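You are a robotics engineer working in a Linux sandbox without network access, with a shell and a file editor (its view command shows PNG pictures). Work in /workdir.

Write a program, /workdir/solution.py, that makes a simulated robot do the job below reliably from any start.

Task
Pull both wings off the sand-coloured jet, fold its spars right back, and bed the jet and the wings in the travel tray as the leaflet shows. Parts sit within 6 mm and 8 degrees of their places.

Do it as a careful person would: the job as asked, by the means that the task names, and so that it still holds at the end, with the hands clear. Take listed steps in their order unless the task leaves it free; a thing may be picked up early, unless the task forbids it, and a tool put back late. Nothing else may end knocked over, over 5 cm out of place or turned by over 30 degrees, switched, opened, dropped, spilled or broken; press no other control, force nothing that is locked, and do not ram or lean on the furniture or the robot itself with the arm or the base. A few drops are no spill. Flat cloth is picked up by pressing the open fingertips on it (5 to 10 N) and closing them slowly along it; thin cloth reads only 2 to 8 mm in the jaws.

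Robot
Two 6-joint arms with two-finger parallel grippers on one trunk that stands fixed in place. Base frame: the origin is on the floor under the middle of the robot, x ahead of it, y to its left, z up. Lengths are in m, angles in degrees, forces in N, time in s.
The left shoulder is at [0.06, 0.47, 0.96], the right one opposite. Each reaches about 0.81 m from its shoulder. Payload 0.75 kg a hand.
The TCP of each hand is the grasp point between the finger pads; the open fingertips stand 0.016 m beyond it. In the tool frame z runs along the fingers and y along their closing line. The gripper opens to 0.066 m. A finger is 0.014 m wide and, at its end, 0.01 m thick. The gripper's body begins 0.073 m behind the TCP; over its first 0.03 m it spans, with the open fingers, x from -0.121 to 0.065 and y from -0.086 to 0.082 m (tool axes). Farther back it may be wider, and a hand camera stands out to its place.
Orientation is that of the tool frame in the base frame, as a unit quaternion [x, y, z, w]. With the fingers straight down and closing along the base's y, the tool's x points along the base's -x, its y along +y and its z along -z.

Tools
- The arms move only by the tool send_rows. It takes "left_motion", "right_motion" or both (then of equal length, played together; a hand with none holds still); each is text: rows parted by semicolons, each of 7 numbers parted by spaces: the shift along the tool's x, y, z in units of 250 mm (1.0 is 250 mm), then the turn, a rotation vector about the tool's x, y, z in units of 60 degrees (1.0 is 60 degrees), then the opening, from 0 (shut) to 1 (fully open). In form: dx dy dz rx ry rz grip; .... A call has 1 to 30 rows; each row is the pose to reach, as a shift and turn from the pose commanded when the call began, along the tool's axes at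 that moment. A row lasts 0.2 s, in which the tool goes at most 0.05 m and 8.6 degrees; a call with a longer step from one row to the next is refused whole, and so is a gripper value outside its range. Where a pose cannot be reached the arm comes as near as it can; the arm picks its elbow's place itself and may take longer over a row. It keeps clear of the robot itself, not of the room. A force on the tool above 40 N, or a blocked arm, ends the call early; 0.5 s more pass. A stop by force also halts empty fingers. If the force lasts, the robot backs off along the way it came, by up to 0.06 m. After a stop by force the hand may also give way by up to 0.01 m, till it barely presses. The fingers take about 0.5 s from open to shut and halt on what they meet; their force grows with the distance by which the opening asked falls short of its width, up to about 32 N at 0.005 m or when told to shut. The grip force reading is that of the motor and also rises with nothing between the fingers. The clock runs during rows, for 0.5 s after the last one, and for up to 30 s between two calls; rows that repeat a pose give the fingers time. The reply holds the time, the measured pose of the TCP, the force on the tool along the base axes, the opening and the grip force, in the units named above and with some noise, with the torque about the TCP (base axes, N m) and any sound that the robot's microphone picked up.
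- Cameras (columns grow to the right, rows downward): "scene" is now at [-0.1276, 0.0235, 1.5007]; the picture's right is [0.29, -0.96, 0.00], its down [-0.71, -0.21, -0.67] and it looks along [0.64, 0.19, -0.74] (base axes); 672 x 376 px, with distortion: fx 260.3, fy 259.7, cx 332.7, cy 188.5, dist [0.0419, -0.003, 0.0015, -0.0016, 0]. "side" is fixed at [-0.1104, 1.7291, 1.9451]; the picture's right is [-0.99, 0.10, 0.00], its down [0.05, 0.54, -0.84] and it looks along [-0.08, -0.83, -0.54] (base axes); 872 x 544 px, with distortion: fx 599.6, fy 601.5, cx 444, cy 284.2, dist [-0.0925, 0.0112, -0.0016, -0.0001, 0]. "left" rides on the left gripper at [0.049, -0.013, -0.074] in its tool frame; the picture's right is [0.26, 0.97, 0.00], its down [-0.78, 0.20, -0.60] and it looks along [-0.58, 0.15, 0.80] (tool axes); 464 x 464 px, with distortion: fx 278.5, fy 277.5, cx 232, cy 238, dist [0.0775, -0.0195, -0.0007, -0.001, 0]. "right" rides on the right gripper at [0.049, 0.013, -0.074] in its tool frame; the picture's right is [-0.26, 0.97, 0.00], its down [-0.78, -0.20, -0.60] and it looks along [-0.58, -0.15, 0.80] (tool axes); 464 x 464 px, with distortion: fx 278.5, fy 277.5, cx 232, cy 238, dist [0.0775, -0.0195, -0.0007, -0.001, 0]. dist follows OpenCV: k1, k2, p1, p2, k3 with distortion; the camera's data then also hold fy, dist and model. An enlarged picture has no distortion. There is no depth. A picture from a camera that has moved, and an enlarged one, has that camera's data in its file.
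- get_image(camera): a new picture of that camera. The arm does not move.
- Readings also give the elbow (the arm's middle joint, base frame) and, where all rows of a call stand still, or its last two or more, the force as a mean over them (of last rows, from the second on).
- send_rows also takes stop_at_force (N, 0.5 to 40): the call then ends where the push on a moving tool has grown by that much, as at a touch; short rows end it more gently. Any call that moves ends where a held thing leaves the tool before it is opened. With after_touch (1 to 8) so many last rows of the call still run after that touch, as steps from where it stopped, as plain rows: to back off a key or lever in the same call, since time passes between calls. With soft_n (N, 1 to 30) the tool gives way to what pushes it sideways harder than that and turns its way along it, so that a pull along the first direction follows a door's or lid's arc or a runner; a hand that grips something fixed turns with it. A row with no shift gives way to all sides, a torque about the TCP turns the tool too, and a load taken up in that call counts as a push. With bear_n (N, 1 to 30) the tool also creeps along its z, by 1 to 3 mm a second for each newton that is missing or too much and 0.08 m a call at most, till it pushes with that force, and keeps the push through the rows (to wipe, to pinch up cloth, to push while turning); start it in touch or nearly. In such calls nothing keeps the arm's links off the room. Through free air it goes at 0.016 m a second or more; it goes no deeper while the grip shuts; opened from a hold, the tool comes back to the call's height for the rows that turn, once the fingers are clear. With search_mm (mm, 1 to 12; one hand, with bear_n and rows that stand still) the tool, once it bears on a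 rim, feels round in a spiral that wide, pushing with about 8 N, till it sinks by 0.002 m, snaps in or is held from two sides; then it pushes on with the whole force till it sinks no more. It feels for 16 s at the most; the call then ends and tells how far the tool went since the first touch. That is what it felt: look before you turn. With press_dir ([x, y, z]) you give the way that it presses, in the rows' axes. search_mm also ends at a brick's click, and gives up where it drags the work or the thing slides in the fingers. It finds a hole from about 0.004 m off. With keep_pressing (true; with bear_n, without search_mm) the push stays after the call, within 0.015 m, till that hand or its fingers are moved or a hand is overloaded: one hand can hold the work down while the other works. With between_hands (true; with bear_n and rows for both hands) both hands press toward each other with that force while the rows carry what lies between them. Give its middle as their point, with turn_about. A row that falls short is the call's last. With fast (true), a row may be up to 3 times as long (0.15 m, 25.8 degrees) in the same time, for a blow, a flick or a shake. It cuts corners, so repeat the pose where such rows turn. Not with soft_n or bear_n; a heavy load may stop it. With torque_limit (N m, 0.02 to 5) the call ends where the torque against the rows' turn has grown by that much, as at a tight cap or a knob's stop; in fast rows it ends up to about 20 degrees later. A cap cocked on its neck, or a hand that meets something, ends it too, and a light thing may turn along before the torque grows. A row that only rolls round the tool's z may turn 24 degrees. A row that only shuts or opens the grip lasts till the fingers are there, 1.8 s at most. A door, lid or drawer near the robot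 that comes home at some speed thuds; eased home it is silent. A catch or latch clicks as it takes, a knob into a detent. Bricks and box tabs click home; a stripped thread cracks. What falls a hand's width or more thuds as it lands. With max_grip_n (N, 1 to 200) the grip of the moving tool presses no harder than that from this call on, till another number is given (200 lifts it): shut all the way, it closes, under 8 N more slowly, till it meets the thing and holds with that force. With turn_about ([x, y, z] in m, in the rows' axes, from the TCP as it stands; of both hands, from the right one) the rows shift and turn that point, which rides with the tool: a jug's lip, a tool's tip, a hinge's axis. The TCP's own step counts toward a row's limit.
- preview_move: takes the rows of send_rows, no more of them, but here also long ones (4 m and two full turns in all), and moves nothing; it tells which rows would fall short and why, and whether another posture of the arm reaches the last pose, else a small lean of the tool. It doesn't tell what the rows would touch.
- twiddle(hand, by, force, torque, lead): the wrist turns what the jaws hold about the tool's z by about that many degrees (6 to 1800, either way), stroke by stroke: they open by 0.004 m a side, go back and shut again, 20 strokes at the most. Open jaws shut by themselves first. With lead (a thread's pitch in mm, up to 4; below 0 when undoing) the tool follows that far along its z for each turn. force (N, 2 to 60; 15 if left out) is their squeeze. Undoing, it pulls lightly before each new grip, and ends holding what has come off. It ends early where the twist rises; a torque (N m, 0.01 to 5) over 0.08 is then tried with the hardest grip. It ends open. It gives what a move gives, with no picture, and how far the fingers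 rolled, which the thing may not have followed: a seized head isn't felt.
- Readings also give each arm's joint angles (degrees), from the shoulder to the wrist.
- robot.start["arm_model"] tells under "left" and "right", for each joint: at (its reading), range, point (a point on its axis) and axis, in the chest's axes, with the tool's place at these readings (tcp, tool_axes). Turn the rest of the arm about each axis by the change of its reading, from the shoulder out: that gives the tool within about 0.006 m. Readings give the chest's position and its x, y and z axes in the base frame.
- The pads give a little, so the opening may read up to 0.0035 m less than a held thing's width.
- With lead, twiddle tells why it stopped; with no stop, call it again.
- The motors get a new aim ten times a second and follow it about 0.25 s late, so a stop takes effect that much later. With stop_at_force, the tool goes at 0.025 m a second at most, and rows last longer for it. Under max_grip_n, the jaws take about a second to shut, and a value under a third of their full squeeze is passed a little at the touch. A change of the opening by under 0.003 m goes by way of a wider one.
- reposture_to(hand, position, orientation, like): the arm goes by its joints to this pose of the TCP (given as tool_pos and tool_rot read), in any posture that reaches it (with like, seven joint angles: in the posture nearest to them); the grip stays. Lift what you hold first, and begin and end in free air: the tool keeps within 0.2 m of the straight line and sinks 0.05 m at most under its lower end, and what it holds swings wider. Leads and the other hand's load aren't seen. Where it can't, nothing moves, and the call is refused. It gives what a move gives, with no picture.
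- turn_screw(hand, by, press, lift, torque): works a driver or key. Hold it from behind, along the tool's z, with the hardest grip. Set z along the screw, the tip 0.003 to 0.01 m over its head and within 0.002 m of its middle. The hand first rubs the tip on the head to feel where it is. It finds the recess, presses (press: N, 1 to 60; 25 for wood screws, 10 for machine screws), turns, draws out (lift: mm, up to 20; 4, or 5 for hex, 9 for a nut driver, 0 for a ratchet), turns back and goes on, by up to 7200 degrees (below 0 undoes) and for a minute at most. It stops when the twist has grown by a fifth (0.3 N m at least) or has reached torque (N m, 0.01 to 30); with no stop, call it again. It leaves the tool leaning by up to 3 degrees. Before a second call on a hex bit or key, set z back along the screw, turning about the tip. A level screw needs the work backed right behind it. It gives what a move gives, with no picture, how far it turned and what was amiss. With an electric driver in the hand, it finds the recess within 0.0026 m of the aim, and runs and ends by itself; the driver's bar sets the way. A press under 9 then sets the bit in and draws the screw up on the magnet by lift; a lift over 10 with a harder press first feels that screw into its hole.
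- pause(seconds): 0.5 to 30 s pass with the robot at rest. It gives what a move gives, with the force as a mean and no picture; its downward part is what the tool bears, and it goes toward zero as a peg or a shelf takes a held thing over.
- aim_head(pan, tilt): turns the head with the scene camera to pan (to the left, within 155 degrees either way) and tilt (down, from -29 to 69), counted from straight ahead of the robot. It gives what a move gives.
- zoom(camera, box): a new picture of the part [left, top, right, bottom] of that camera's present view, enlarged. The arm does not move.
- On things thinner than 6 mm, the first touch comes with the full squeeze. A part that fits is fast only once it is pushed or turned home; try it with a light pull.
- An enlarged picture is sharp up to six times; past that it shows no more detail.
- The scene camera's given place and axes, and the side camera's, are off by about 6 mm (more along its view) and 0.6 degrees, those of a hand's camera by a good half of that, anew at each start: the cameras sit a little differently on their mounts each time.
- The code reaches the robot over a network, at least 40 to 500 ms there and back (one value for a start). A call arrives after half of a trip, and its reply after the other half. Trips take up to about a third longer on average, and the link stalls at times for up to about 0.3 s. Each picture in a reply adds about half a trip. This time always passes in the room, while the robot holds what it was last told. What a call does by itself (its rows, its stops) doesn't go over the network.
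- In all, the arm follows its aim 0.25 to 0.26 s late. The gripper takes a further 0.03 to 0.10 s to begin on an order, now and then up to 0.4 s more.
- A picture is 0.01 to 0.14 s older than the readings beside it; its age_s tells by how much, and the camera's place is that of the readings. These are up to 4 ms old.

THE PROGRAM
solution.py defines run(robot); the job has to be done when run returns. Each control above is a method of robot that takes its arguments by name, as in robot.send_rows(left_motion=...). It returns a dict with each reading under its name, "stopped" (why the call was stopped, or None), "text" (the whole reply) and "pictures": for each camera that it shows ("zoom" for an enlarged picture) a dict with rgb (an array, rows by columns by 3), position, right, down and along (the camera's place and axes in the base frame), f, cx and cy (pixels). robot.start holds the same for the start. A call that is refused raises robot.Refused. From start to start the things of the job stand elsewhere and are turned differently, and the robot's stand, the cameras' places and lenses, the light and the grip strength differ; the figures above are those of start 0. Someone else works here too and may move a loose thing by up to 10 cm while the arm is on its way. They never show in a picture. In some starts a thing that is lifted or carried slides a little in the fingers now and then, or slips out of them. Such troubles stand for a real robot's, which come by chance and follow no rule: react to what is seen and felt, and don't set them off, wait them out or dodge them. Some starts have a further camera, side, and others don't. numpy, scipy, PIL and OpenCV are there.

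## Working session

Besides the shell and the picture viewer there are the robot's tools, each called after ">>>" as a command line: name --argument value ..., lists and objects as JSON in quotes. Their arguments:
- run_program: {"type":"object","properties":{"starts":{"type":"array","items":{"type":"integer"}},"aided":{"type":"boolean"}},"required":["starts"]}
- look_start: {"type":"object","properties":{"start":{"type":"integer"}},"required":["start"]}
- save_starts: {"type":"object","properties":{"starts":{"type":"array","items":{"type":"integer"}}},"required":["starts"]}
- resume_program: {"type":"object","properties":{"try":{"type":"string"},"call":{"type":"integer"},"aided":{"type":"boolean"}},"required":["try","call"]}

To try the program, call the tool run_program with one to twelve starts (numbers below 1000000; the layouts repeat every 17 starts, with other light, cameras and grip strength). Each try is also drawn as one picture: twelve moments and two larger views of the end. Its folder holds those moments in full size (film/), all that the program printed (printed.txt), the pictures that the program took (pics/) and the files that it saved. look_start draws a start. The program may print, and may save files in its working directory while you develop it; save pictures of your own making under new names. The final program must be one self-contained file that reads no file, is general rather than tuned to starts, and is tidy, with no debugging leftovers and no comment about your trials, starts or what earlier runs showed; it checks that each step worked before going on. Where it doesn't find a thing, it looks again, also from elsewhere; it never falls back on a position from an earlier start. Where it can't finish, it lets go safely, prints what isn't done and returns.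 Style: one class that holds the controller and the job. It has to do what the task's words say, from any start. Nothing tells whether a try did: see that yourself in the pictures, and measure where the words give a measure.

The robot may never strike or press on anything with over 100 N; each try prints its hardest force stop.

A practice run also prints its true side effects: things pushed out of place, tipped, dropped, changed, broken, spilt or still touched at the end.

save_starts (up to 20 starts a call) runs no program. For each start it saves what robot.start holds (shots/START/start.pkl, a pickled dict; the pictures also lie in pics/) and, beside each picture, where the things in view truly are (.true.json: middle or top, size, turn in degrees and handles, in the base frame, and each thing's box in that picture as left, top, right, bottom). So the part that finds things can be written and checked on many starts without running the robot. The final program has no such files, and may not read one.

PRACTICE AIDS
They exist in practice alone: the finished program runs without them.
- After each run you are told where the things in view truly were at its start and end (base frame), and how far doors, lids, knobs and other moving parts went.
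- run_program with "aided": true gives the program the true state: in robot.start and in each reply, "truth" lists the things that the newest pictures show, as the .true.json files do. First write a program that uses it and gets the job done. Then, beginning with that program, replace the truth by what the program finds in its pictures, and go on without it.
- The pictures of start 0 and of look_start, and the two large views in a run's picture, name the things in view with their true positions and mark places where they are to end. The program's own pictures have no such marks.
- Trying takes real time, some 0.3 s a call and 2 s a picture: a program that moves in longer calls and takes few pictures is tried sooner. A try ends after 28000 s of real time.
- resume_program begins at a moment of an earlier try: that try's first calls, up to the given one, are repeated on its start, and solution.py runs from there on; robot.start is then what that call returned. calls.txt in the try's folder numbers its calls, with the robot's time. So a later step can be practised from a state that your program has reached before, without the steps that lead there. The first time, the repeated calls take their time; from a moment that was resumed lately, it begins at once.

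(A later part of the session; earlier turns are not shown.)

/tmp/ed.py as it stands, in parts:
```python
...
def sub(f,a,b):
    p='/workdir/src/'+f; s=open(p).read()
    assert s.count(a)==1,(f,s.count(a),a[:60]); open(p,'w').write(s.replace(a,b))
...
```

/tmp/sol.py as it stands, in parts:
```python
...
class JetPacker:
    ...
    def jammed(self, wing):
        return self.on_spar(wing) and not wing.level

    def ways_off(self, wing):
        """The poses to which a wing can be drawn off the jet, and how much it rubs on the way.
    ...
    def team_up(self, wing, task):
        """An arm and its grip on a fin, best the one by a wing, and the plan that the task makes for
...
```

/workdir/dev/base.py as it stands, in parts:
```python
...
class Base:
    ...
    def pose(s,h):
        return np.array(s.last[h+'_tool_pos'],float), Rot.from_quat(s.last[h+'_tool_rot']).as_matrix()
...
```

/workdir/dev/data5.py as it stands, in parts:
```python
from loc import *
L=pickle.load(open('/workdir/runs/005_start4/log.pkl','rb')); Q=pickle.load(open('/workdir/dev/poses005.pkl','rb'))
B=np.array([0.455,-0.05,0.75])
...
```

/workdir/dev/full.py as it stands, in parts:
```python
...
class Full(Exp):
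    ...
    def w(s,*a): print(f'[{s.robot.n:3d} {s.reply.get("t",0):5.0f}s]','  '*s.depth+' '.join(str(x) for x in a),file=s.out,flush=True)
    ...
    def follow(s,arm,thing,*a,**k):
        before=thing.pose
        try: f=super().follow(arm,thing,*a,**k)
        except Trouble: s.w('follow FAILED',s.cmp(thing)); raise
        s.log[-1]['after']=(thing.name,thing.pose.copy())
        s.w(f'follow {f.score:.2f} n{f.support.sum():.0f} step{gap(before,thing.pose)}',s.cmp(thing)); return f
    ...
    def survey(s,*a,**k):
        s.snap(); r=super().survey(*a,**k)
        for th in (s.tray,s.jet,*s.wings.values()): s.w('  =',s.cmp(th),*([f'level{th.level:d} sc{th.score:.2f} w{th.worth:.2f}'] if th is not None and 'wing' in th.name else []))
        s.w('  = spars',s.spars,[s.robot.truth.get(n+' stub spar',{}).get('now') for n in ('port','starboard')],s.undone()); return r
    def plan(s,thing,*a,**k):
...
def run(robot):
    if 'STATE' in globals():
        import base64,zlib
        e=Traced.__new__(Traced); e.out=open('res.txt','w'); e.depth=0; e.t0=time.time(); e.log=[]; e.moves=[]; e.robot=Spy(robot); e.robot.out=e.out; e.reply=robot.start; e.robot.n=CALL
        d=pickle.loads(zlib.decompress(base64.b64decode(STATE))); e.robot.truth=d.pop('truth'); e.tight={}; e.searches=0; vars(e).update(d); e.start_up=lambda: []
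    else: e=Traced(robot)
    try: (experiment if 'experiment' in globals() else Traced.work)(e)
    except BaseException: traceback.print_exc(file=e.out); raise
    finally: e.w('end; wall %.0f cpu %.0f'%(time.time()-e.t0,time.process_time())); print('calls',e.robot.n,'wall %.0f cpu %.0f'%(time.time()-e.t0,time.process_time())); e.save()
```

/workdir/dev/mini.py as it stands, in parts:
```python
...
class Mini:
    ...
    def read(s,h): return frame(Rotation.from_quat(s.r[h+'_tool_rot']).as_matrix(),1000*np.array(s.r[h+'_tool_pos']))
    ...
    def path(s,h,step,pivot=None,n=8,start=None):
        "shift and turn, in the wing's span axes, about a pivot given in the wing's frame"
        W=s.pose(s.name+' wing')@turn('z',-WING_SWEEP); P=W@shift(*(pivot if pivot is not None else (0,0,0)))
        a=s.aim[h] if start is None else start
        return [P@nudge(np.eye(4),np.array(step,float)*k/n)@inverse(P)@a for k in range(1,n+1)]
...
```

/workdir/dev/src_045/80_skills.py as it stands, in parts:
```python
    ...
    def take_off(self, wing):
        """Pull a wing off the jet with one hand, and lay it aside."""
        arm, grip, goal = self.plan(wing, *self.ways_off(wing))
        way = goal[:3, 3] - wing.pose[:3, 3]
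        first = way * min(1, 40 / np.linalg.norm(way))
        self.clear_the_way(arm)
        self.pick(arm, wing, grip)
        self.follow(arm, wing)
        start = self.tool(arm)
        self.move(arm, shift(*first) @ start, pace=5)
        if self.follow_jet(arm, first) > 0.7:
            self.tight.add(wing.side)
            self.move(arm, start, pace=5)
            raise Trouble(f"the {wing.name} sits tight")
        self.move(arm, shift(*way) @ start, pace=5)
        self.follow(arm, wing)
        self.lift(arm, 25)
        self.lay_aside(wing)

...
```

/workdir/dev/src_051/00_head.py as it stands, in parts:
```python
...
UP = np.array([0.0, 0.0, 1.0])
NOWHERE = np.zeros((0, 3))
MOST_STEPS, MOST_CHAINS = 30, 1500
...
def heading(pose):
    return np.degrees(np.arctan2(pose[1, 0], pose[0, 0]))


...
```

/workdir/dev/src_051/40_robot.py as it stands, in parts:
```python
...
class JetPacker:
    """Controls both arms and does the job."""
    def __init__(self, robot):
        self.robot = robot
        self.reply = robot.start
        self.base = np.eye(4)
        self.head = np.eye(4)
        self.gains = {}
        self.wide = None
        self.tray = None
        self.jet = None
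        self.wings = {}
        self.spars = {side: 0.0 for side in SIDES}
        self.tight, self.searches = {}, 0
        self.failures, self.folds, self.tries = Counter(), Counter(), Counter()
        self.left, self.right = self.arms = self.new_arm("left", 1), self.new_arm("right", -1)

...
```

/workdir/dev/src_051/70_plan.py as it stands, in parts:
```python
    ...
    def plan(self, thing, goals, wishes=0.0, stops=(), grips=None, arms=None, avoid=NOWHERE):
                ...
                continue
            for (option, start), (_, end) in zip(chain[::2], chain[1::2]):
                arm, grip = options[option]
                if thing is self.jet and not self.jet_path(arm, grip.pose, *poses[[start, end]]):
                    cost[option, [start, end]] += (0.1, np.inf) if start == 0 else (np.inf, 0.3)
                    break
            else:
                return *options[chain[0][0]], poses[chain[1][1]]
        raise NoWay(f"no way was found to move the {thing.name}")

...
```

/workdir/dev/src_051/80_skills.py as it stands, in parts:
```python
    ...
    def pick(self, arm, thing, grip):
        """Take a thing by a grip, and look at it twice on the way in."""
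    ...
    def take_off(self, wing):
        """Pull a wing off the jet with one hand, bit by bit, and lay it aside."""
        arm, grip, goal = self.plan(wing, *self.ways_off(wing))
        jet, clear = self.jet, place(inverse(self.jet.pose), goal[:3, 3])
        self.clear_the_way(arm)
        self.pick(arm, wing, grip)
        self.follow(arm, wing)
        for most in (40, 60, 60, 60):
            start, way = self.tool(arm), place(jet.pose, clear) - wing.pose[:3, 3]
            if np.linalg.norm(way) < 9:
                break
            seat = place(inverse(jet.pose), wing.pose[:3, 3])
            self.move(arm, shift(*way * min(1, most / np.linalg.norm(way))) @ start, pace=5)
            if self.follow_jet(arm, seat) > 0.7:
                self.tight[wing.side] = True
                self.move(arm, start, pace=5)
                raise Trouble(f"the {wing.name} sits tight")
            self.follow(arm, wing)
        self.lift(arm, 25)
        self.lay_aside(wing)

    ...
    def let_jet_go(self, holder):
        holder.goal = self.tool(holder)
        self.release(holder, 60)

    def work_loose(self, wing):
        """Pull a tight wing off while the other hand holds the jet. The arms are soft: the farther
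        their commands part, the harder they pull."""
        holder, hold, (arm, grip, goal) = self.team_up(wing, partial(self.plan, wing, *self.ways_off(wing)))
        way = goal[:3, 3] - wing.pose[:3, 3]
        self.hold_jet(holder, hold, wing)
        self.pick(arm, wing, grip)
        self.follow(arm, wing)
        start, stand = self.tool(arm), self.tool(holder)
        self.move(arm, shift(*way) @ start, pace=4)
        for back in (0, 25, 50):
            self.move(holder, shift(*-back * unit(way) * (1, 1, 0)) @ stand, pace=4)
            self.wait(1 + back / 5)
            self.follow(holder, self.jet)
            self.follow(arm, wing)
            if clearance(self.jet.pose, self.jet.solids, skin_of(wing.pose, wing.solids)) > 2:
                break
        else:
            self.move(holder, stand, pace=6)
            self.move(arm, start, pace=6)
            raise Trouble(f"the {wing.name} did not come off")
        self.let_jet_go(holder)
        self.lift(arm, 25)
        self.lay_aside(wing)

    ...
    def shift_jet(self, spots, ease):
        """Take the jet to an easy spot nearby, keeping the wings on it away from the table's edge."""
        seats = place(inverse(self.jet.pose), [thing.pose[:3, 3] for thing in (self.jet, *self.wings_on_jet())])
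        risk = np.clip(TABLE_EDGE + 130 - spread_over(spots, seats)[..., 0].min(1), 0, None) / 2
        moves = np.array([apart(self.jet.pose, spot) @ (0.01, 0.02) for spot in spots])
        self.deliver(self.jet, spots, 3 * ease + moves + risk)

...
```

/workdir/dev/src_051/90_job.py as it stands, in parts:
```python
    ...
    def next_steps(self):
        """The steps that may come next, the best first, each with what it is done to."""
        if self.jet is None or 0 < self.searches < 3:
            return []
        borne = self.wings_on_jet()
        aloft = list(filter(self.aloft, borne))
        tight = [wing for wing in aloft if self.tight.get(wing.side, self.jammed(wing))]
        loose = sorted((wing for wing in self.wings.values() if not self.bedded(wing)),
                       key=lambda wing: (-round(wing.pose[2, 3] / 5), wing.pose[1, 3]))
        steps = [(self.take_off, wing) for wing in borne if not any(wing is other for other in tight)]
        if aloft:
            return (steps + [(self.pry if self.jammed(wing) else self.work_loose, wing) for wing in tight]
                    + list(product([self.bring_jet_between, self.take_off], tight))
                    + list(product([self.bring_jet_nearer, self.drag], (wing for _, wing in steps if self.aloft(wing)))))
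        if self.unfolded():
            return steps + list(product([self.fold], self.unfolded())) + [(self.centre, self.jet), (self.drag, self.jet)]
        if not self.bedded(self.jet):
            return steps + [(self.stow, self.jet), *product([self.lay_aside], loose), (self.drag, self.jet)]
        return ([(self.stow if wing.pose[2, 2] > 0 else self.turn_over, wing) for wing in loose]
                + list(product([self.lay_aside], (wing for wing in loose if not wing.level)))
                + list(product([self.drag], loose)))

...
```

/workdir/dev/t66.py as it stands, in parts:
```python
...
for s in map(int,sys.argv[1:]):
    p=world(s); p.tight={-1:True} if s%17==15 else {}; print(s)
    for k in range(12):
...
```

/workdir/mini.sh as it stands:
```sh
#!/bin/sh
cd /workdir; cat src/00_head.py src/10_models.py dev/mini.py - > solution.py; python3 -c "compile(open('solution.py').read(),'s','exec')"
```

```bash
cd /workdir; cat > /tmp/e3.py <<'EOF'
import sys; sys.path.insert(0,'/workdir/dev')
from ed import *
sub('40_robot.py','self.tight, self.searches = {}, 0','self.tight, self.eased, self.searches = set(), set(), 0')
sub('80_skills.py','self.tight[wing.side] = True','self.tight.add(wing.side)')
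sub('80_skills.py','''        self.let_jet_go(holder)
        self.tight[wing.side] = False
''','''        self.tight.add(wing.side)
        self.eased.add(wing.side)
        self.let_jet_go(holder)
''')
sub('80_skills.py','''        self.pick(arm, wing, grip)
        self.follow(arm, wing)
        start, stand =''','''        self.pick(arm, wing, grip)
        self.eased.discard(wing.side)
        self.follow(arm, wing)
        start, stand =''')
sub('90_job.py','''        tight = [wing for wing in aloft if self.tight.get(wing.side, self.jammed(wing))]
''','''        tight = [wing for wing in aloft if wing.side in self.tight or self.jammed(wing)]
''')
sub('90_job.py','''            return (steps + [(self.pry if self.jammed(wing) else self.work_loose, wing) for wing in tight]
''','''            return (steps + [(self.work_loose, wing) for wing in tight
                             if wing.side in self.eased or not self.jammed(wing)]
                    + [(self.pry, wing) for wing in tight if self.jammed(wing)]
''')
sub('80_skills.py','TABLE_EDGE + 130','TABLE_EDGE + RISK')
sub('00_head.py','NOWHERE =','import os; RISK=int(os.environ.get("RISK",130))\nNOWHERE =')
EOF
python3 /tmp/e3.py; cd dev; sed -i 's/p.tight={-1:True} if s%17==15 else {}/p.tight={-1} if s%17==15 else set()/' t66.py; sed -i 's/e.tight={}/e.tight=set(); e.eased=set()/' full.py
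cat > t77.py <<'EOF'
# for logged post-pry states: is a two-handed pull possible?
from lib import *
import re,os
for r in sorted(glob.glob('/workdir/runs/0[45]*_start*')):
    if not os.path.exists(r+'/res.txt') or not os.path.exists(r+'/log.pkl'): continue
    T=open(r+'/res.txt').read(); steps=[(int(m.group(1)),m.group(2)) for m in re.finditer(r'^\[ *(\d+) +\d+s\] ([A-Z_]+)',T,re.M) if m.group(2)!='SURVEY']
    for (n0,s0),(n,s) in zip(steps,steps[1:]):
        if s0=='PRY' and s=='TAKE_OFF' and n>n0 and os.path.exists(f'{r}/state_{n}.pkl'):
            d=pickle.load(open(f'{r}/state_{n}.pkl','rb')); p=JetPacker.__new__(JetPacker); vars(p).update(d); w=p.wings[1]; t=time.time()
            try: h,hold,(a,g,goal)=p.team_up(w,partial(p.plan,w,*p.ways_off(w))); res=(h.name,hold.key,a.name,g.key,(goal[:3,3]-w.pose[:3,3]).round())
            except NoWay as e: res='NOWAY'
            print(r[14:],n,p.jet.pose[:2,3].round(),round(heading(p.jet.pose)),round(heading(w.pose)-heading(p.jet.pose)),'jam',p.jammed(w),res,round(time.time()-t),flush=True)
EOF
(timeout 500 python3 t77.py > /tmp/a.txt 2>&1 & for k in 160 185; do echo RISK $k; RISK=$k timeout 250 python3 t66.py 0 15 1 10 11 14; done > /tmp/b.txt 2>&1; wait); cat /tmp/a.txt; cat /tmp/b.txt | grep -v "fingers\|port [lr]\|iter" | sed 's/  */ /g; s/no way was found to move//; s/starboard/stbd/; s/ wing//; s/\.\([] ]\)/\1/g; s/, /,/g; s/ [0-9.]*s$//' | cut -c1-70 | uniq | tr '\n' ';' | sed 's/;\([0-9R]\)/\n\1/g' | cut -c1-300
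```

```text
047_start49 202 [-74. 354.] -23 81 jam True ('right', (0, 1, 45, 1), 'left', (1, -8, 10, 1), array([31., 34.,  0.])) 0
047_start66 223 [-71. 348.] -43 76 jam True ('right', (0, 1, 45, 1), 'left', (1, -8, 10, 1), array([47., 18.,  0.])) 1
047_start83 233 [-74. 345.] -31 68 jam True ('right', (0, 1, 35, -1), 'left', (1, 5, 10, 1), array([49., 23.,  0.])) 2
048_start100 257 [-89. 324.] -13 74 jam True ('right', (0, 1, 45, -1), 'left', (1, -8, 10, 1), array([33., 38.,  0.])) 0
048_start102 225 [-51. 271.] -28 26 jam True ('right', (0, -1, 45, -1), 'left', (1, -8, 18, 1), array([ 99., -24.,   0.])) 10
048_start119 230 [-50. 269.] -27 26 jam True ('right', (0, -1, 45, -1), 'left', (1, -8, 18, 1), array([100., -22.,   0.])) 11
048_start49 239 [-61. 343.] -31 80 jam True ('right', (0, 1, 45, -1), 'left', (1, -8, 10, 1), array([36., 28.,  0.])) 1
051_start134 282 [-63. 346.] -28 78 jam True ('right', (0, 1, 35, -1), 'left', (1, 5, 10, 1), array([36., 29.,  0.])) 2
051_start136 221 [-39. 264.] -29 27 jam True ('right', (0, -1, 45, -1), 'left', (1, -8, 18, 1), array([ 99., -24.,   0.])) 7
RISK 160
0; NOWAY pry the hands cannot both get at the jet; jet l(-1,0,1)->[-40 280 0]-30; hold right (0,-1,45,-1); loose 5.4s stbd [ 88 -51 0] l(5,25,1)->[110 146 44]-18 t3 right (0,-1; stbd l(5,25,1)->[-80 380 2]-90; jet l(-1,45,-1)->[-20 80 0]-75; jet r(1,35,-1)->[ -20 -215 7]0; port l(-8,0,-1)->[-120 80 
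15; loose 3.1s port [-23 19 2] l(36,-42,1)->[-120 162 51]17 t4 right (0,1; put down; NOWAY pry the hands cannot both get at the jet; jet l(-1,0,1)->[-40 340 0]-30; hold right (0,1,45,-1); loose 4.5s stbd [ 64 -15 0] l(22,25,1)->[113 212 46]-2 t11 right (0,1; stbd l(22,25,1)->[100 360 2]-60; jet l(-1
1; NOWAY take_off  the stbd; jet l(1,-20,1)->[ 20 300 0]165; off stbd [10 17 17] l(50,-30,1)->[117 438 58]112 t8; stbd l(50,-30,1)->[-80 380 2]-90; jet l(1,0,-1)->[-60 260 0]-15; jet r(1,45,1)->[ -20 -215 7]0; port l(-8,0,-1)->[-120 80 2]-105; port r(-8,18,-1)->[-90 -84 22]-90; stbd l(-8,0,1)->[-120
10; off port [-76 -16 0] l(-8,0,-1)->[-186 153 47]0; port l(-8,0,-1)->[-60 380 2]165; NOWAY take_off  the stbd; jet r(-1,45,1)->[-40 240 0]0; off stbd [ 76 -16 0] l(-20,33,1)->[156 168 47]0; stbd l(-20,33,1)->[ 80 380 2]-60; jet r(-1,45,1)->[ -20 -215 7]0; port l(5,0,-1)->[-120 80 2]-105; port r(-8,
11; NOWAY take_off  the stbd; jet l(-1,-20,1)->[-40 280 0]135; off stbd [-38 32 3] l(5,0,1)->[-16 495 46]101 t4; stbd l(5,0,1)->[-120 360 2]-165; jet l(1,-20,1)->[-60 260 0]-15; jet r(1,45,1)->[ -20 -215 7]0; port l(5,0,-1)->[-120 80 2]-105; port r(-8,18,-1)->[-90 -84 22]-90; stbd l(-8,10,-1)->[-120
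14; NOWAY take_off  the stbd; jet l(-1,45,1)->[-40 220 0]-30; off stbd [ 0 0 50] l(22,40,1)->[ 9 109 70]1 t25; stbd l(22,40,1)->[-60 380 2]-90; jet r(1,45,-1)->[ -20 -215 7]0; port l(-8,0,1)->[-120 80 2]-105; port r(-8,18,-1)->[-90 -84 22]-90; stbd l(-8,0,1)->[-120 80 2]90; stbd r(-8,25,1)->[ 50 -84
RISK 185
0; NOWAY pry the hands cannot both get at the jet; jet l(-1,0,1)->[-20 280 0]-45; hold right (0,1,45,1); loose 11.3s stbd [ 72 -72 0] l(-8,18,1)->[ 90 112 44]-33 t3 right (0,; stbd l(-8,18,1)->[-60 380 2]-90; jet l(-1,45,-1)->[-20 80 0]-75; jet r(1,35,-1)->[ -20 -215 7]0; port l(-8,0,-1)->[-120 80 2
15; loose 3.1s port [-23 19 2] l(36,-42,1)->[-120 162 51]17 t4 right (0,1; put down; NOWAY pry the hands cannot both get at the jet; jet l(-1,0,1)->[-20 340 0]-30; hold right (0,1,45,1); loose 6.2s stbd [ 64 -15 0] l(-8,25,1)->[133 212 46]-2 t11 right (0,-; stbd l(-8,25,1)->[-120 380 2]-75; jet l(-1
1; NOWAY take_off  the stbd; jet l(1,-20,1)->[ 20 300 0]165; off stbd [10 17 17] l(50,-30,1)->[117 438 58]112 t8; stbd l(50,-30,1)->[-80 380 2]-90; jet l(1,0,-1)->[-60 260 0]-15; jet r(1,45,1)->[ -20 -215 7]0; port l(-8,0,-1)->[-120 80 2]-105; port r(-8,18,-1)->[-90 -84 22]-90; stbd l(-8,0,1)->[-120
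10; off port [-76 -16 0] l(-8,0,-1)->[-186 153 47]0; port l(-8,0,-1)->[-60 380 2]165; NOWAY take_off  the stbd; jet l(-1,-20,1)->[-20 320 0]-60; off stbd [ 24 -74 0] l(-8,18,-1)->[ 16 114 47]-60; stbd l(-8,18,-1)->[-60 100 2]-15; jet l(1,45,-1)->[-80 240 0]-60; jet r(1,35,-1)->[ -20 -215 7]0; stbd l
11; NOWAY take_off  the stbd; jet l(-1,-20,1)->[-20 300 0]135; off stbd [-38 32 3] l(5,0,1)->[ 4 515 46]101 t4; stbd l(5,0,1)->[-120 380 2]-90; jet l(1,-20,1)->[-80 260 0]0; jet r(-1,45,1)->[ -20 -215 7]0; port l(5,0,-1)->[-120 80 2]-105; port r(-8,18,-1)->[-90 -84 22]-90; stbd l(-8,10,-1)->[-120 80
14; NOWAY take_off  the stbd; jet l(-1,45,1)->[-40 220 0]-30; off stbd [ 0 0 50] l(22,40,1)->[ 9 109 70]1 t25; stbd l(22,40,1)->[-60 380 2]-90; jet r(1,45,-1)->[ -20 -215 7]0; port l(-8,0,1)->[-120 80 2]-105; port r(-8,18,-1)->[-90 -84 22]-90; stbd l(-8,0,1)->[-120 80 2]90; stbd r(-8,25,1)->[ 50 -84
```

```bash
cd /workdir && ls && wc -l src/*.py && grep -n "RISK" src/*.py && cat build.sh && cat top.sh res.sh
```

```text
build.sh
dev
mini.sh
pics
res.sh
resume.sh
runs
shots
solution.py
src
start0
top.sh
v
   259 src/00_head.py
   176 src/10_models.py
   261 src/20_vision.py
    85 src/30_grips.py
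   190 src/40_robot.py
   166 src/50_look.py
   260 src/60_find.py
   264 src/70_plan.py
   321 src/80_skills.py
   111 src/90_job.py
  2093 total
src/00_head.py:21:import os; RISK=int(os.environ.get("RISK",130))
src/80_skills.py:237:        risk = np.clip(TABLE_EDGE + RISK - spread_over(spots, seats)[..., 0].min(1), 0, None) / 2
#!/bin/sh
cd /workdir
if [ -n "$1" ]; then cat src/*.py dev/expbase.py dev/$1 > solution.py; else cat src/*.py > solution.py; fi
python3 -c "compile(open('solution.py').read(),'s','exec')"
#!/bin/sh
# top.sh RUN : the steps and troubles of a run
grep -E "^\[ *[0-9]+ +[0-9]+s\] [A-Z_]+ |!!|HALT" runs/$1/res.txt | grep -v "SURVEY\|halted" | sed 's/  */ /g; s/starboard/stbd/g; s/; the commanded pose.*//; s/stopped in row//; s/ [0-9]*s\]/]/; s/hand out of reach, approached as far as the arm can/OOR/' | cut -c1-${2:-110} | tr '\n' ' '; echo
#!/bin/sh
# ./res.sh RUN FROM TO [width]: the trace without views and settles
awk -v a=${2:-0} -v b=${3:-99999} '{n=$0; sub(/^\[ */,"",n); n=n+0; if(n>=a&&n<=b) print}' /workdir/runs/$1/res.txt | grep -v " view " | grep -v settle | grep -v "= tray" | sed 's/np.float64//g; s/starboard/stbd/g; s/  */ /g; s/\[ /[/g' | cut -c1-${4:-150}
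```

```bash
cd /workdir && cat src/80_skills.py
```

```text
    # ------------------------------------------------------------ handling

    def pick(self, arm, thing, grip):
        """Take a thing by a grip, and look at it twice on the way in."""
        def target(back=0.0):
            return thing.pose @ grip.pose @ shift(z=-back)

        arm.opening, arm.grip = grip.opening, grip
        self.travel(arm, target(80 if self.reaches(arm, target(80)) else 50))
        self.follow(arm, thing)
        self.settle(arm, target(35), within=3, tries=2, pace=20)
        self.follow(arm, thing)
        self.settle(arm, target(12), within=1.5, tries=4)
        if self.tip_height(target(), grip.opening) < 1.5:
            self.move(arm, target(), shift(z=-5) @ target(), pace=4)
        else:
            self.settle(arm, target(), within=1.2, tries=4, pace=5)
        self.close_on(arm, thing, grip)

    def close_on(self, arm, thing, grip):
        self.set_jaws(arm, 0, max_grip_n=grip.force)
        if abs(self.width(arm) - grip.width) > max(1.4, 0.17 * grip.width):
            raise Trouble(f"the fingers missed the {thing.name}")
        arm.load, arm.grip, arm.hold = thing, grip, inverse(self.tool(arm)) @ thing.pose

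    def release(self, arm, back=45.0):
        """Open just enough, and draw the hand back."""
        if arm.load is not None:
            arm.load.pose, arm.load = self.tool(arm) @ arm.hold, None
        self.set_jaws(arm, self.width(arm) + (7 if self.width(arm) > 15 else 20))
        self.move(arm, arm.goal @ shift(z=-12), pace=5)
        self.move(arm, arm.goal @ shift(z=12 - back), pace=15)

    def holding(self, arm, pose, height=0.0):
        """The tool's pose that brings what it holds to a pose, or some height above it."""
        return shift(z=height) @ pose @ inverse(arm.hold)

    def lift(self, arm, height):
        self.move(arm, shift(z=height) @ self.tool(arm), pace=6)
        self.follow(arm, arm.load)

    def carry(self, arm, pose):
        """Take the held wing to a pose, as low as there is room for it and the hand."""
        solids = hand_solids(arm.side, round(self.width(arm))) + carried(arm.hold, arm.load.solids)
        corners, obstacles = np.vstack([each.corners for each in solids]), self.obstacles(arm.load)

        def room(tool):
            return min(clearance(tool, solids, obstacles), place(tool, corners)[:, 2].min())

        goal = self.holding(arm, pose)
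        needed = min(18, room(self.tool(arm)) - 1, room(goal) - 1)
        for height in (60, 80, 110, 150, 200):
            if min(map(room, self.route(arm, goal, height))) > needed:
                break
        self.travel(arm, goal, height, pace=30)

    def hover(self, arm, goal, height, within):
        """Bring the held thing over its goal, by sight, till none of it is off to the side."""
        thing = arm.load
        for _ in range(5):
            self.settle(arm, self.holding(arm, goal, height), within=0.6 * within, tries=8)
            self.follow(arm, thing)
            miss = place(thing.pose, corners_of(thing)) - place(goal, corners_of(thing))
            if np.abs(miss[:, :2]).max() < within:
                break

    def set_wing_down(self, arm, goal):
        """Carry the held wing to a spot on the mat or to its bed, and let go."""
        wing = arm.load
        self.carry(arm, shift(z=35) @ goal)
        self.follow(arm, wing)
        if self.ground(goal[:3, 3]) > 0:
            goal = self.follow_tray() @ goal
            self.hover(arm, goal, max(0, 30 - goal[2, 3]), 1.0)
            self.settle(arm, self.holding(arm, goal, 1), within=0.8, tries=5, pace=3)
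        else:
            self.settle(arm, self.holding(arm, goal, 12), within=3, tries=2)
            height = max(0.5, -self.tip_height(self.holding(arm, goal), self.width(arm)))
            self.settle(arm, self.holding(arm, goal, height), within=2, tries=2, pace=4)
        self.release(arm)
        self.follow(arm, wing, with_scene=True, doubt=4)

    def set_jet_down(self, arm, goal):
        """Carry the held jet low and level to a spot on the mat or to its bed, and let go. If it
        droops, its nose wheel may catch in the tray, so there it is levelled after short stages."""
        jet, bedding = self.jet, self.ground(goal[:3, 3]) > 0
        path = self.jet_path(arm, inverse(arm.hold), jet.pose, goal)
        if path is None:
            raise Trouble("there is no room to carry the jet")
        riders = [(wing, inverse(jet.pose)) for wing in self.wings_on_jet() if self.aloft(wing)]
        self.lift(arm, min(20, path[0][2, 3] - jet.pose[2, 3]))
        if self.settle(arm, self.holding(arm, path[0]), within=4, tries=3) > 12:
            raise Trouble("the arm does not lift the jet")
        self.follow(arm, jet)
        while len(path) > 1:
            stage = int(np.clip((self.ground(spread_over(np.array(path), WHEELS)[:, 0]) <= 0).sum() - 1, 2, 5))
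            self.move(arm, *[self.holding(arm, pose) for pose in path[:stage + 1]], pace=11)
            self.follow(arm, jet)
            path = path[stage:]
        if bedding:
            goal = self.follow_tray() @ goal
            self.hover(arm, goal, 14, 1.5)
        self.settle(arm, self.holding(arm, goal, 3), within=1.5, tries=3, pace=4)
        self.move(arm, self.holding(arm, goal, -1), pace=3)
        self.release(arm, 60)
        for wing, seat in riders:
            wing.pose = jet.pose @ seat @ wing.pose

    def deliver(self, thing, goals, wishes=0.0, stops=()):
        """Do the next leg of a thing's way: take it unless it is held, carry it, set it down."""
        arm, grip, goal = self.plan(thing, goals, wishes, stops)
        self.clear_the_way(arm)
        if arm.load is not thing:
            self.pick(arm, thing, grip)
            if thing is not self.jet:
                self.lift(arm, 30)
        if thing is self.jet:
            self.set_jet_down(arm, goal)
        else:
            self.set_wing_down(arm, goal)

    def clear_the_way(self, arm):
        if self.other(arm).load is None:
            self.park(self.other(arm))

    def take_off(self, wing):
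        """Pull a wing off the jet with one hand, bit by bit, and lay it aside."""
        arm, grip, goal = self.plan(wing, *self.ways_off(wing))
        jet, clear = self.jet, place(inverse(self.jet.pose), goal[:3, 3])
        self.clear_the_way(arm)
        self.pick(arm, wing, grip)
        self.follow(arm, wing)
        for most in (40, 60, 60, 60):
            start, way = self.tool(arm), place(jet.pose, clear) - wing.pose[:3, 3]
            if np.linalg.norm(way) < 9:
                break
            seat = place(inverse(jet.pose), wing.pose[:3, 3])
            self.move(arm, shift(*way * min(1, most / np.linalg.norm(way))) @ start, pace=5)
            if self.follow_jet(arm, seat) > 0.7:
                self.tight.add(wing.side)
                self.move(arm, start, pace=5)
                raise Trouble(f"the {wing.name} sits tight")
            self.follow(arm, wing)
        self.lift(arm, 25)
        self.lay_aside(wing)

    def hold_jet(self, holder, hold, wing):
        """Take the jet by a fin where it stands. Gives how this has moved the wing on it."""
        before, seat = wing.pose, inverse(self.jet.pose) @ wing.pose
        self.clear_the_way(holder)
        self.pick(holder, self.jet, hold)
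        self.follow(holder, self.jet)
        wing.pose = self.jet.pose @ seat
        return wing.pose @ inverse(before)

    def let_jet_go(self, holder):
        holder.goal = self.tool(holder)
        self.release(holder, 60)

    def work_loose(self, wing):
        """Pull a tight wing off while the other hand holds the jet. The arms are soft: the farther
        their commands part, the harder they pull."""
        holder, hold, (arm, grip, goal) = self.team_up(wing, partial(self.plan, wing, *self.ways_off(wing)))
        way = goal[:3, 3] - wing.pose[:3, 3]
        self.hold_jet(holder, hold, wing)
        self.pick(arm, wing, grip)
        self.eased.discard(wing.side)
        self.follow(arm, wing)
        start, stand = self.tool(arm), self.tool(holder)
        self.move(arm, shift(*way) @ start, pace=4)
        for back in (0, 25, 50):
            self.move(holder, shift(*-back * unit(way) * (1, 1, 0)) @ stand, pace=4)
            self.wait(1 + back / 5)
            self.follow(holder, self.jet)
            self.follow(arm, wing)
            if clearance(self.jet.pose, self.jet.solids, skin_of(wing.pose, wing.solids)) > 2:
                break
        else:
            self.move(holder, stand, pace=6)
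            self.move(arm, start, pace=6)
            raise Trouble(f"the {wing.name} did not come off")
        self.let_jet_go(holder)
        self.lift(arm, 25)
        self.lay_aside(wing)

    def pry(self, wing):
        """Ease a wing that is jammed on a spar: while one hand holds the jet, the other one's shut
        fingers lean on the wing's tip from behind till it swings forward."""
        seat, steps = wing.pose @ handed(wing.side), np.linspace(-14, 82, 9)
        ahead = unit(seat[:3, 1] * (1, 1, 0))
        points = place(seat, (48, -32, -5)) + np.outer(steps, ahead + UP / 12)
        holder, hold, (arm, path) = self.team_up(wing, partial(
            self.finger_path, points, np.tile(-ahead, (len(steps), 1)),
            np.vstack([self.obstacles(self.jet, wing), skin_of(self.jet.pose, JET_SOLIDS)])))
        path = self.reach_with_fingers(arm, wing, self.hold_jet(holder, hold, wing) @ np.array(path))
        self.settle(arm, path[0], within=1.5, tries=3, pace=5)
        self.move(arm, *path[1:], pace=3)
        for _ in range(8):
            if apart(self.tool(arm), path[-1])[0] > 28:
                self.wait(6)
        back = shift(*-15 * ahead) @ self.tool(arm)
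        self.move(arm, back, back @ shift(z=-60), pace=8)
        self.tight.add(wing.side)
        self.eased.add(wing.side)
        self.let_jet_go(holder)

    def lay_aside(self, wing):
        """Lay a wing on the mat, away from the room that the jet needs next to the tray."""
        spots = self.free_spots(wing)
        if wing.pose[2, 2] < 0:
            spots = spots @ turn("x", 180)
        self.deliver(wing, spots, (400 - spots[:, 1, 3]) / 100 + np.abs(spots[:, 0, 3] + 60) / 100)

    def bring_jet_nearer(self, wing):
        """Set the jet where the left hand can pull a wing off it with ease."""
        spots = self.free_spots(self.jet)
        self.shift_jet(spots, self.ease(self.left, wing, self.grips_for(wing), spots))

    def bring_jet_between(self, wing):
        """Set the jet where the left hand gets at a wing on it while the right one holds a fin.
        That arm holds firmest when the jet's tail points at its shoulder."""
        spots = self.free_spots(self.jet)
        radial = unit((spots[:, :3, 3] - (self.base @ self.right.shoulder)[:3, 3]) * (1, 1, 0))
        askew = np.degrees(np.arccos((spots[:, :3, 1] * radial).sum(1).clip(-1, 1)))
        self.shift_jet(spots, self.ease(self.left, wing, self.grips_for(wing), spots)
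                       + self.ease(self.right, self.jet, fin_grips(), spots) + (askew / 20) ** 2)

    def centre(self, jet):
        """Set the jet where the fingers get at both its spars."""
        spots = self.free_spots(jet)
        self.shift_jet(spots, np.linalg.norm(spots[:, :2, 3] - JET_AT_HAND, axis=1) / 30)

    def shift_jet(self, spots, ease):
        """Take the jet to an easy spot nearby, keeping the wings on it away from the table's edge."""
        seats = place(inverse(self.jet.pose), [thing.pose[:3, 3] for thing in (self.jet, *self.wings_on_jet())])
        risk = np.clip(TABLE_EDGE + RISK - spread_over(spots, seats)[..., 0].min(1), 0, None) / 2
        moves = np.array([apart(self.jet.pose, spot) @ (0.01, 0.02) for spot in spots])
        self.deliver(self.jet, spots, 3 * ease + moves + risk)

    def fold(self, side):
        """Push a spar back with the shut fingers."""
        jet = self.jet
        spars = np.array([jet.pose @ spar_frame(side, angle) for angle in
                          np.linspace(jet.spars[side] - 12, SPAR_FOLD + 9 + 3 * self.folds[side], 9)])
        arm, path = self.finger_path(spread_over(spars, [SPAR_TOUCH])[:, 0], spars[:, :3, :3] @ SPAR_FRONT,
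                                     np.vstack([self.obstacles(jet), skin_of(jet.pose, JET_SOLIDS)]))
        path = self.reach_with_fingers(arm, jet, path)
        self.settle(arm, path[0], within=1.5, tries=3, pace=5)
        self.folds[side] += 1
        self.move(arm, *path[1:], pace=4)
        self.move(arm, path[-2], path[-2] @ shift(z=-60), pace=10)

    def reach_with_fingers(self, arm, thing, path):
        """Bring the shut fingers over the start of a path. Gives the path as the thing is seen."""
        self.clear_the_way(arm)
        before, arm.opening = thing.pose, FULL_OPENING
        self.travel(arm, path[0] @ shift(z=-70))
        self.follow(arm, thing)
        self.set_jaws(arm, 0)
        path = [thing.pose @ inverse(before) @ pose for pose in path]
        self.settle(arm, shift(z=18) @ path[0], within=2, tries=3)
        return path

    def drag(self, thing):
        """Slide a thing that cannot be gripped to an easier place, with the fingertips on it."""
        if thing is self.jet:
            easy, points = JET_AT_HAND, place(thing.pose, JET_TOP)
        else:
            easy, points = WING_AT_HAND, place(thing.pose @ handed(thing.side), WING_TOP) + 3 * UP
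        obstacles, own = self.obstacles(thing), skin_of(thing.pose, thing.solids)

        def ease(way):
            rooms = np.array([clearance(shift(*part * way) @ thing.pose, thing.solids, obstacles)
                              for part in np.linspace(0.2, 1, 5)])
            return 3 * rooms.mean() + 30 * min(0, rooms.min()) - np.linalg.norm(thing.pose[:2, 3] + way[:2] - easy)

        way = max((length * slanted(bearing, 90) for length, bearing in product((20, 60), range(0, 360, 15))), key=ease)
        for point in sorted(points, key=lambda point: -point @ way):
            with suppress(NoWay):
                arm, path = self.finger_path(point + np.outer(np.linspace(0, 1, 5), way), None, obstacles,
                                             avoid=own[own[:, 2] > point[2] + 15])
                path = self.reach_with_fingers(arm, thing, path)
                self.move(arm, path[0], shift(z=-9) @ path[0], pace=4)
                self.move(arm, *[shift(z=-9) @ pose for pose in path], pace=4, stop_at_force=16)
                self.move(arm, path[-1] @ shift(z=-50), pace=10)
                return
        raise NoWay(f"the {thing.name} is out of reach")

    def turn_over(self, wing):
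        """Turn an upside-down wing over by passing it from one hand to the other."""
        grips = wing_grips(wing.side, -1, WING_ON_MAT, [22])
        giver, grip, _ = self.plan(wing, [shift(z=30) @ wing.pose], grips=grips)
        taker = self.other(giver)
        self.clear_the_way(giver)
        self.pick(giver, wing, grip)
        self.move(giver, shift(z=30) @ self.tool(giver), pace=6)
        with suppress(Trouble):
            self.follow(giver, wing)
        pose, grip = self.meeting(giver, taker)
        self.carry(giver, pose)
        taker.opening, taker.grip = grip.opening, grip
        wing.pose = self.tool(giver) @ giver.hold
        self.travel(taker, wing.pose @ grip.pose @ shift(z=-80), height=220)
        for back in (40, 15, 0):
            self.follow(taker, wing, doubt=8 if back == 40 else 3)
            self.settle(taker, wing.pose @ grip.pose @ shift(z=-back), within=1.5, tries=4)
        self.close_on(taker, wing, grip)
        self.release(giver, 70)
        self.park(giver)
        self.follow(taker, wing)
        self.stow(wing)

    def beds(self, thing):
        """A thing's place in the tray, and its cost. Where the hand has no room, a wing may be let
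        go at the height of the pegs, or a little aslant."""
        if thing is self.jet:
            return [self.tray.pose @ JET_BED], 0.0
        bed, ways = self.tray.pose @ WING_BEDS[thing.side], list(product((0, 4, 7), (0, -4, 4, -8, 8)))
        return ([bed @ shift(z=height + 0.3 * abs(roll)) @ turn("x", roll) for height, roll in ways],
                np.array([0.6 * height + 0.7 * abs(roll) for height, roll in ways]))
```

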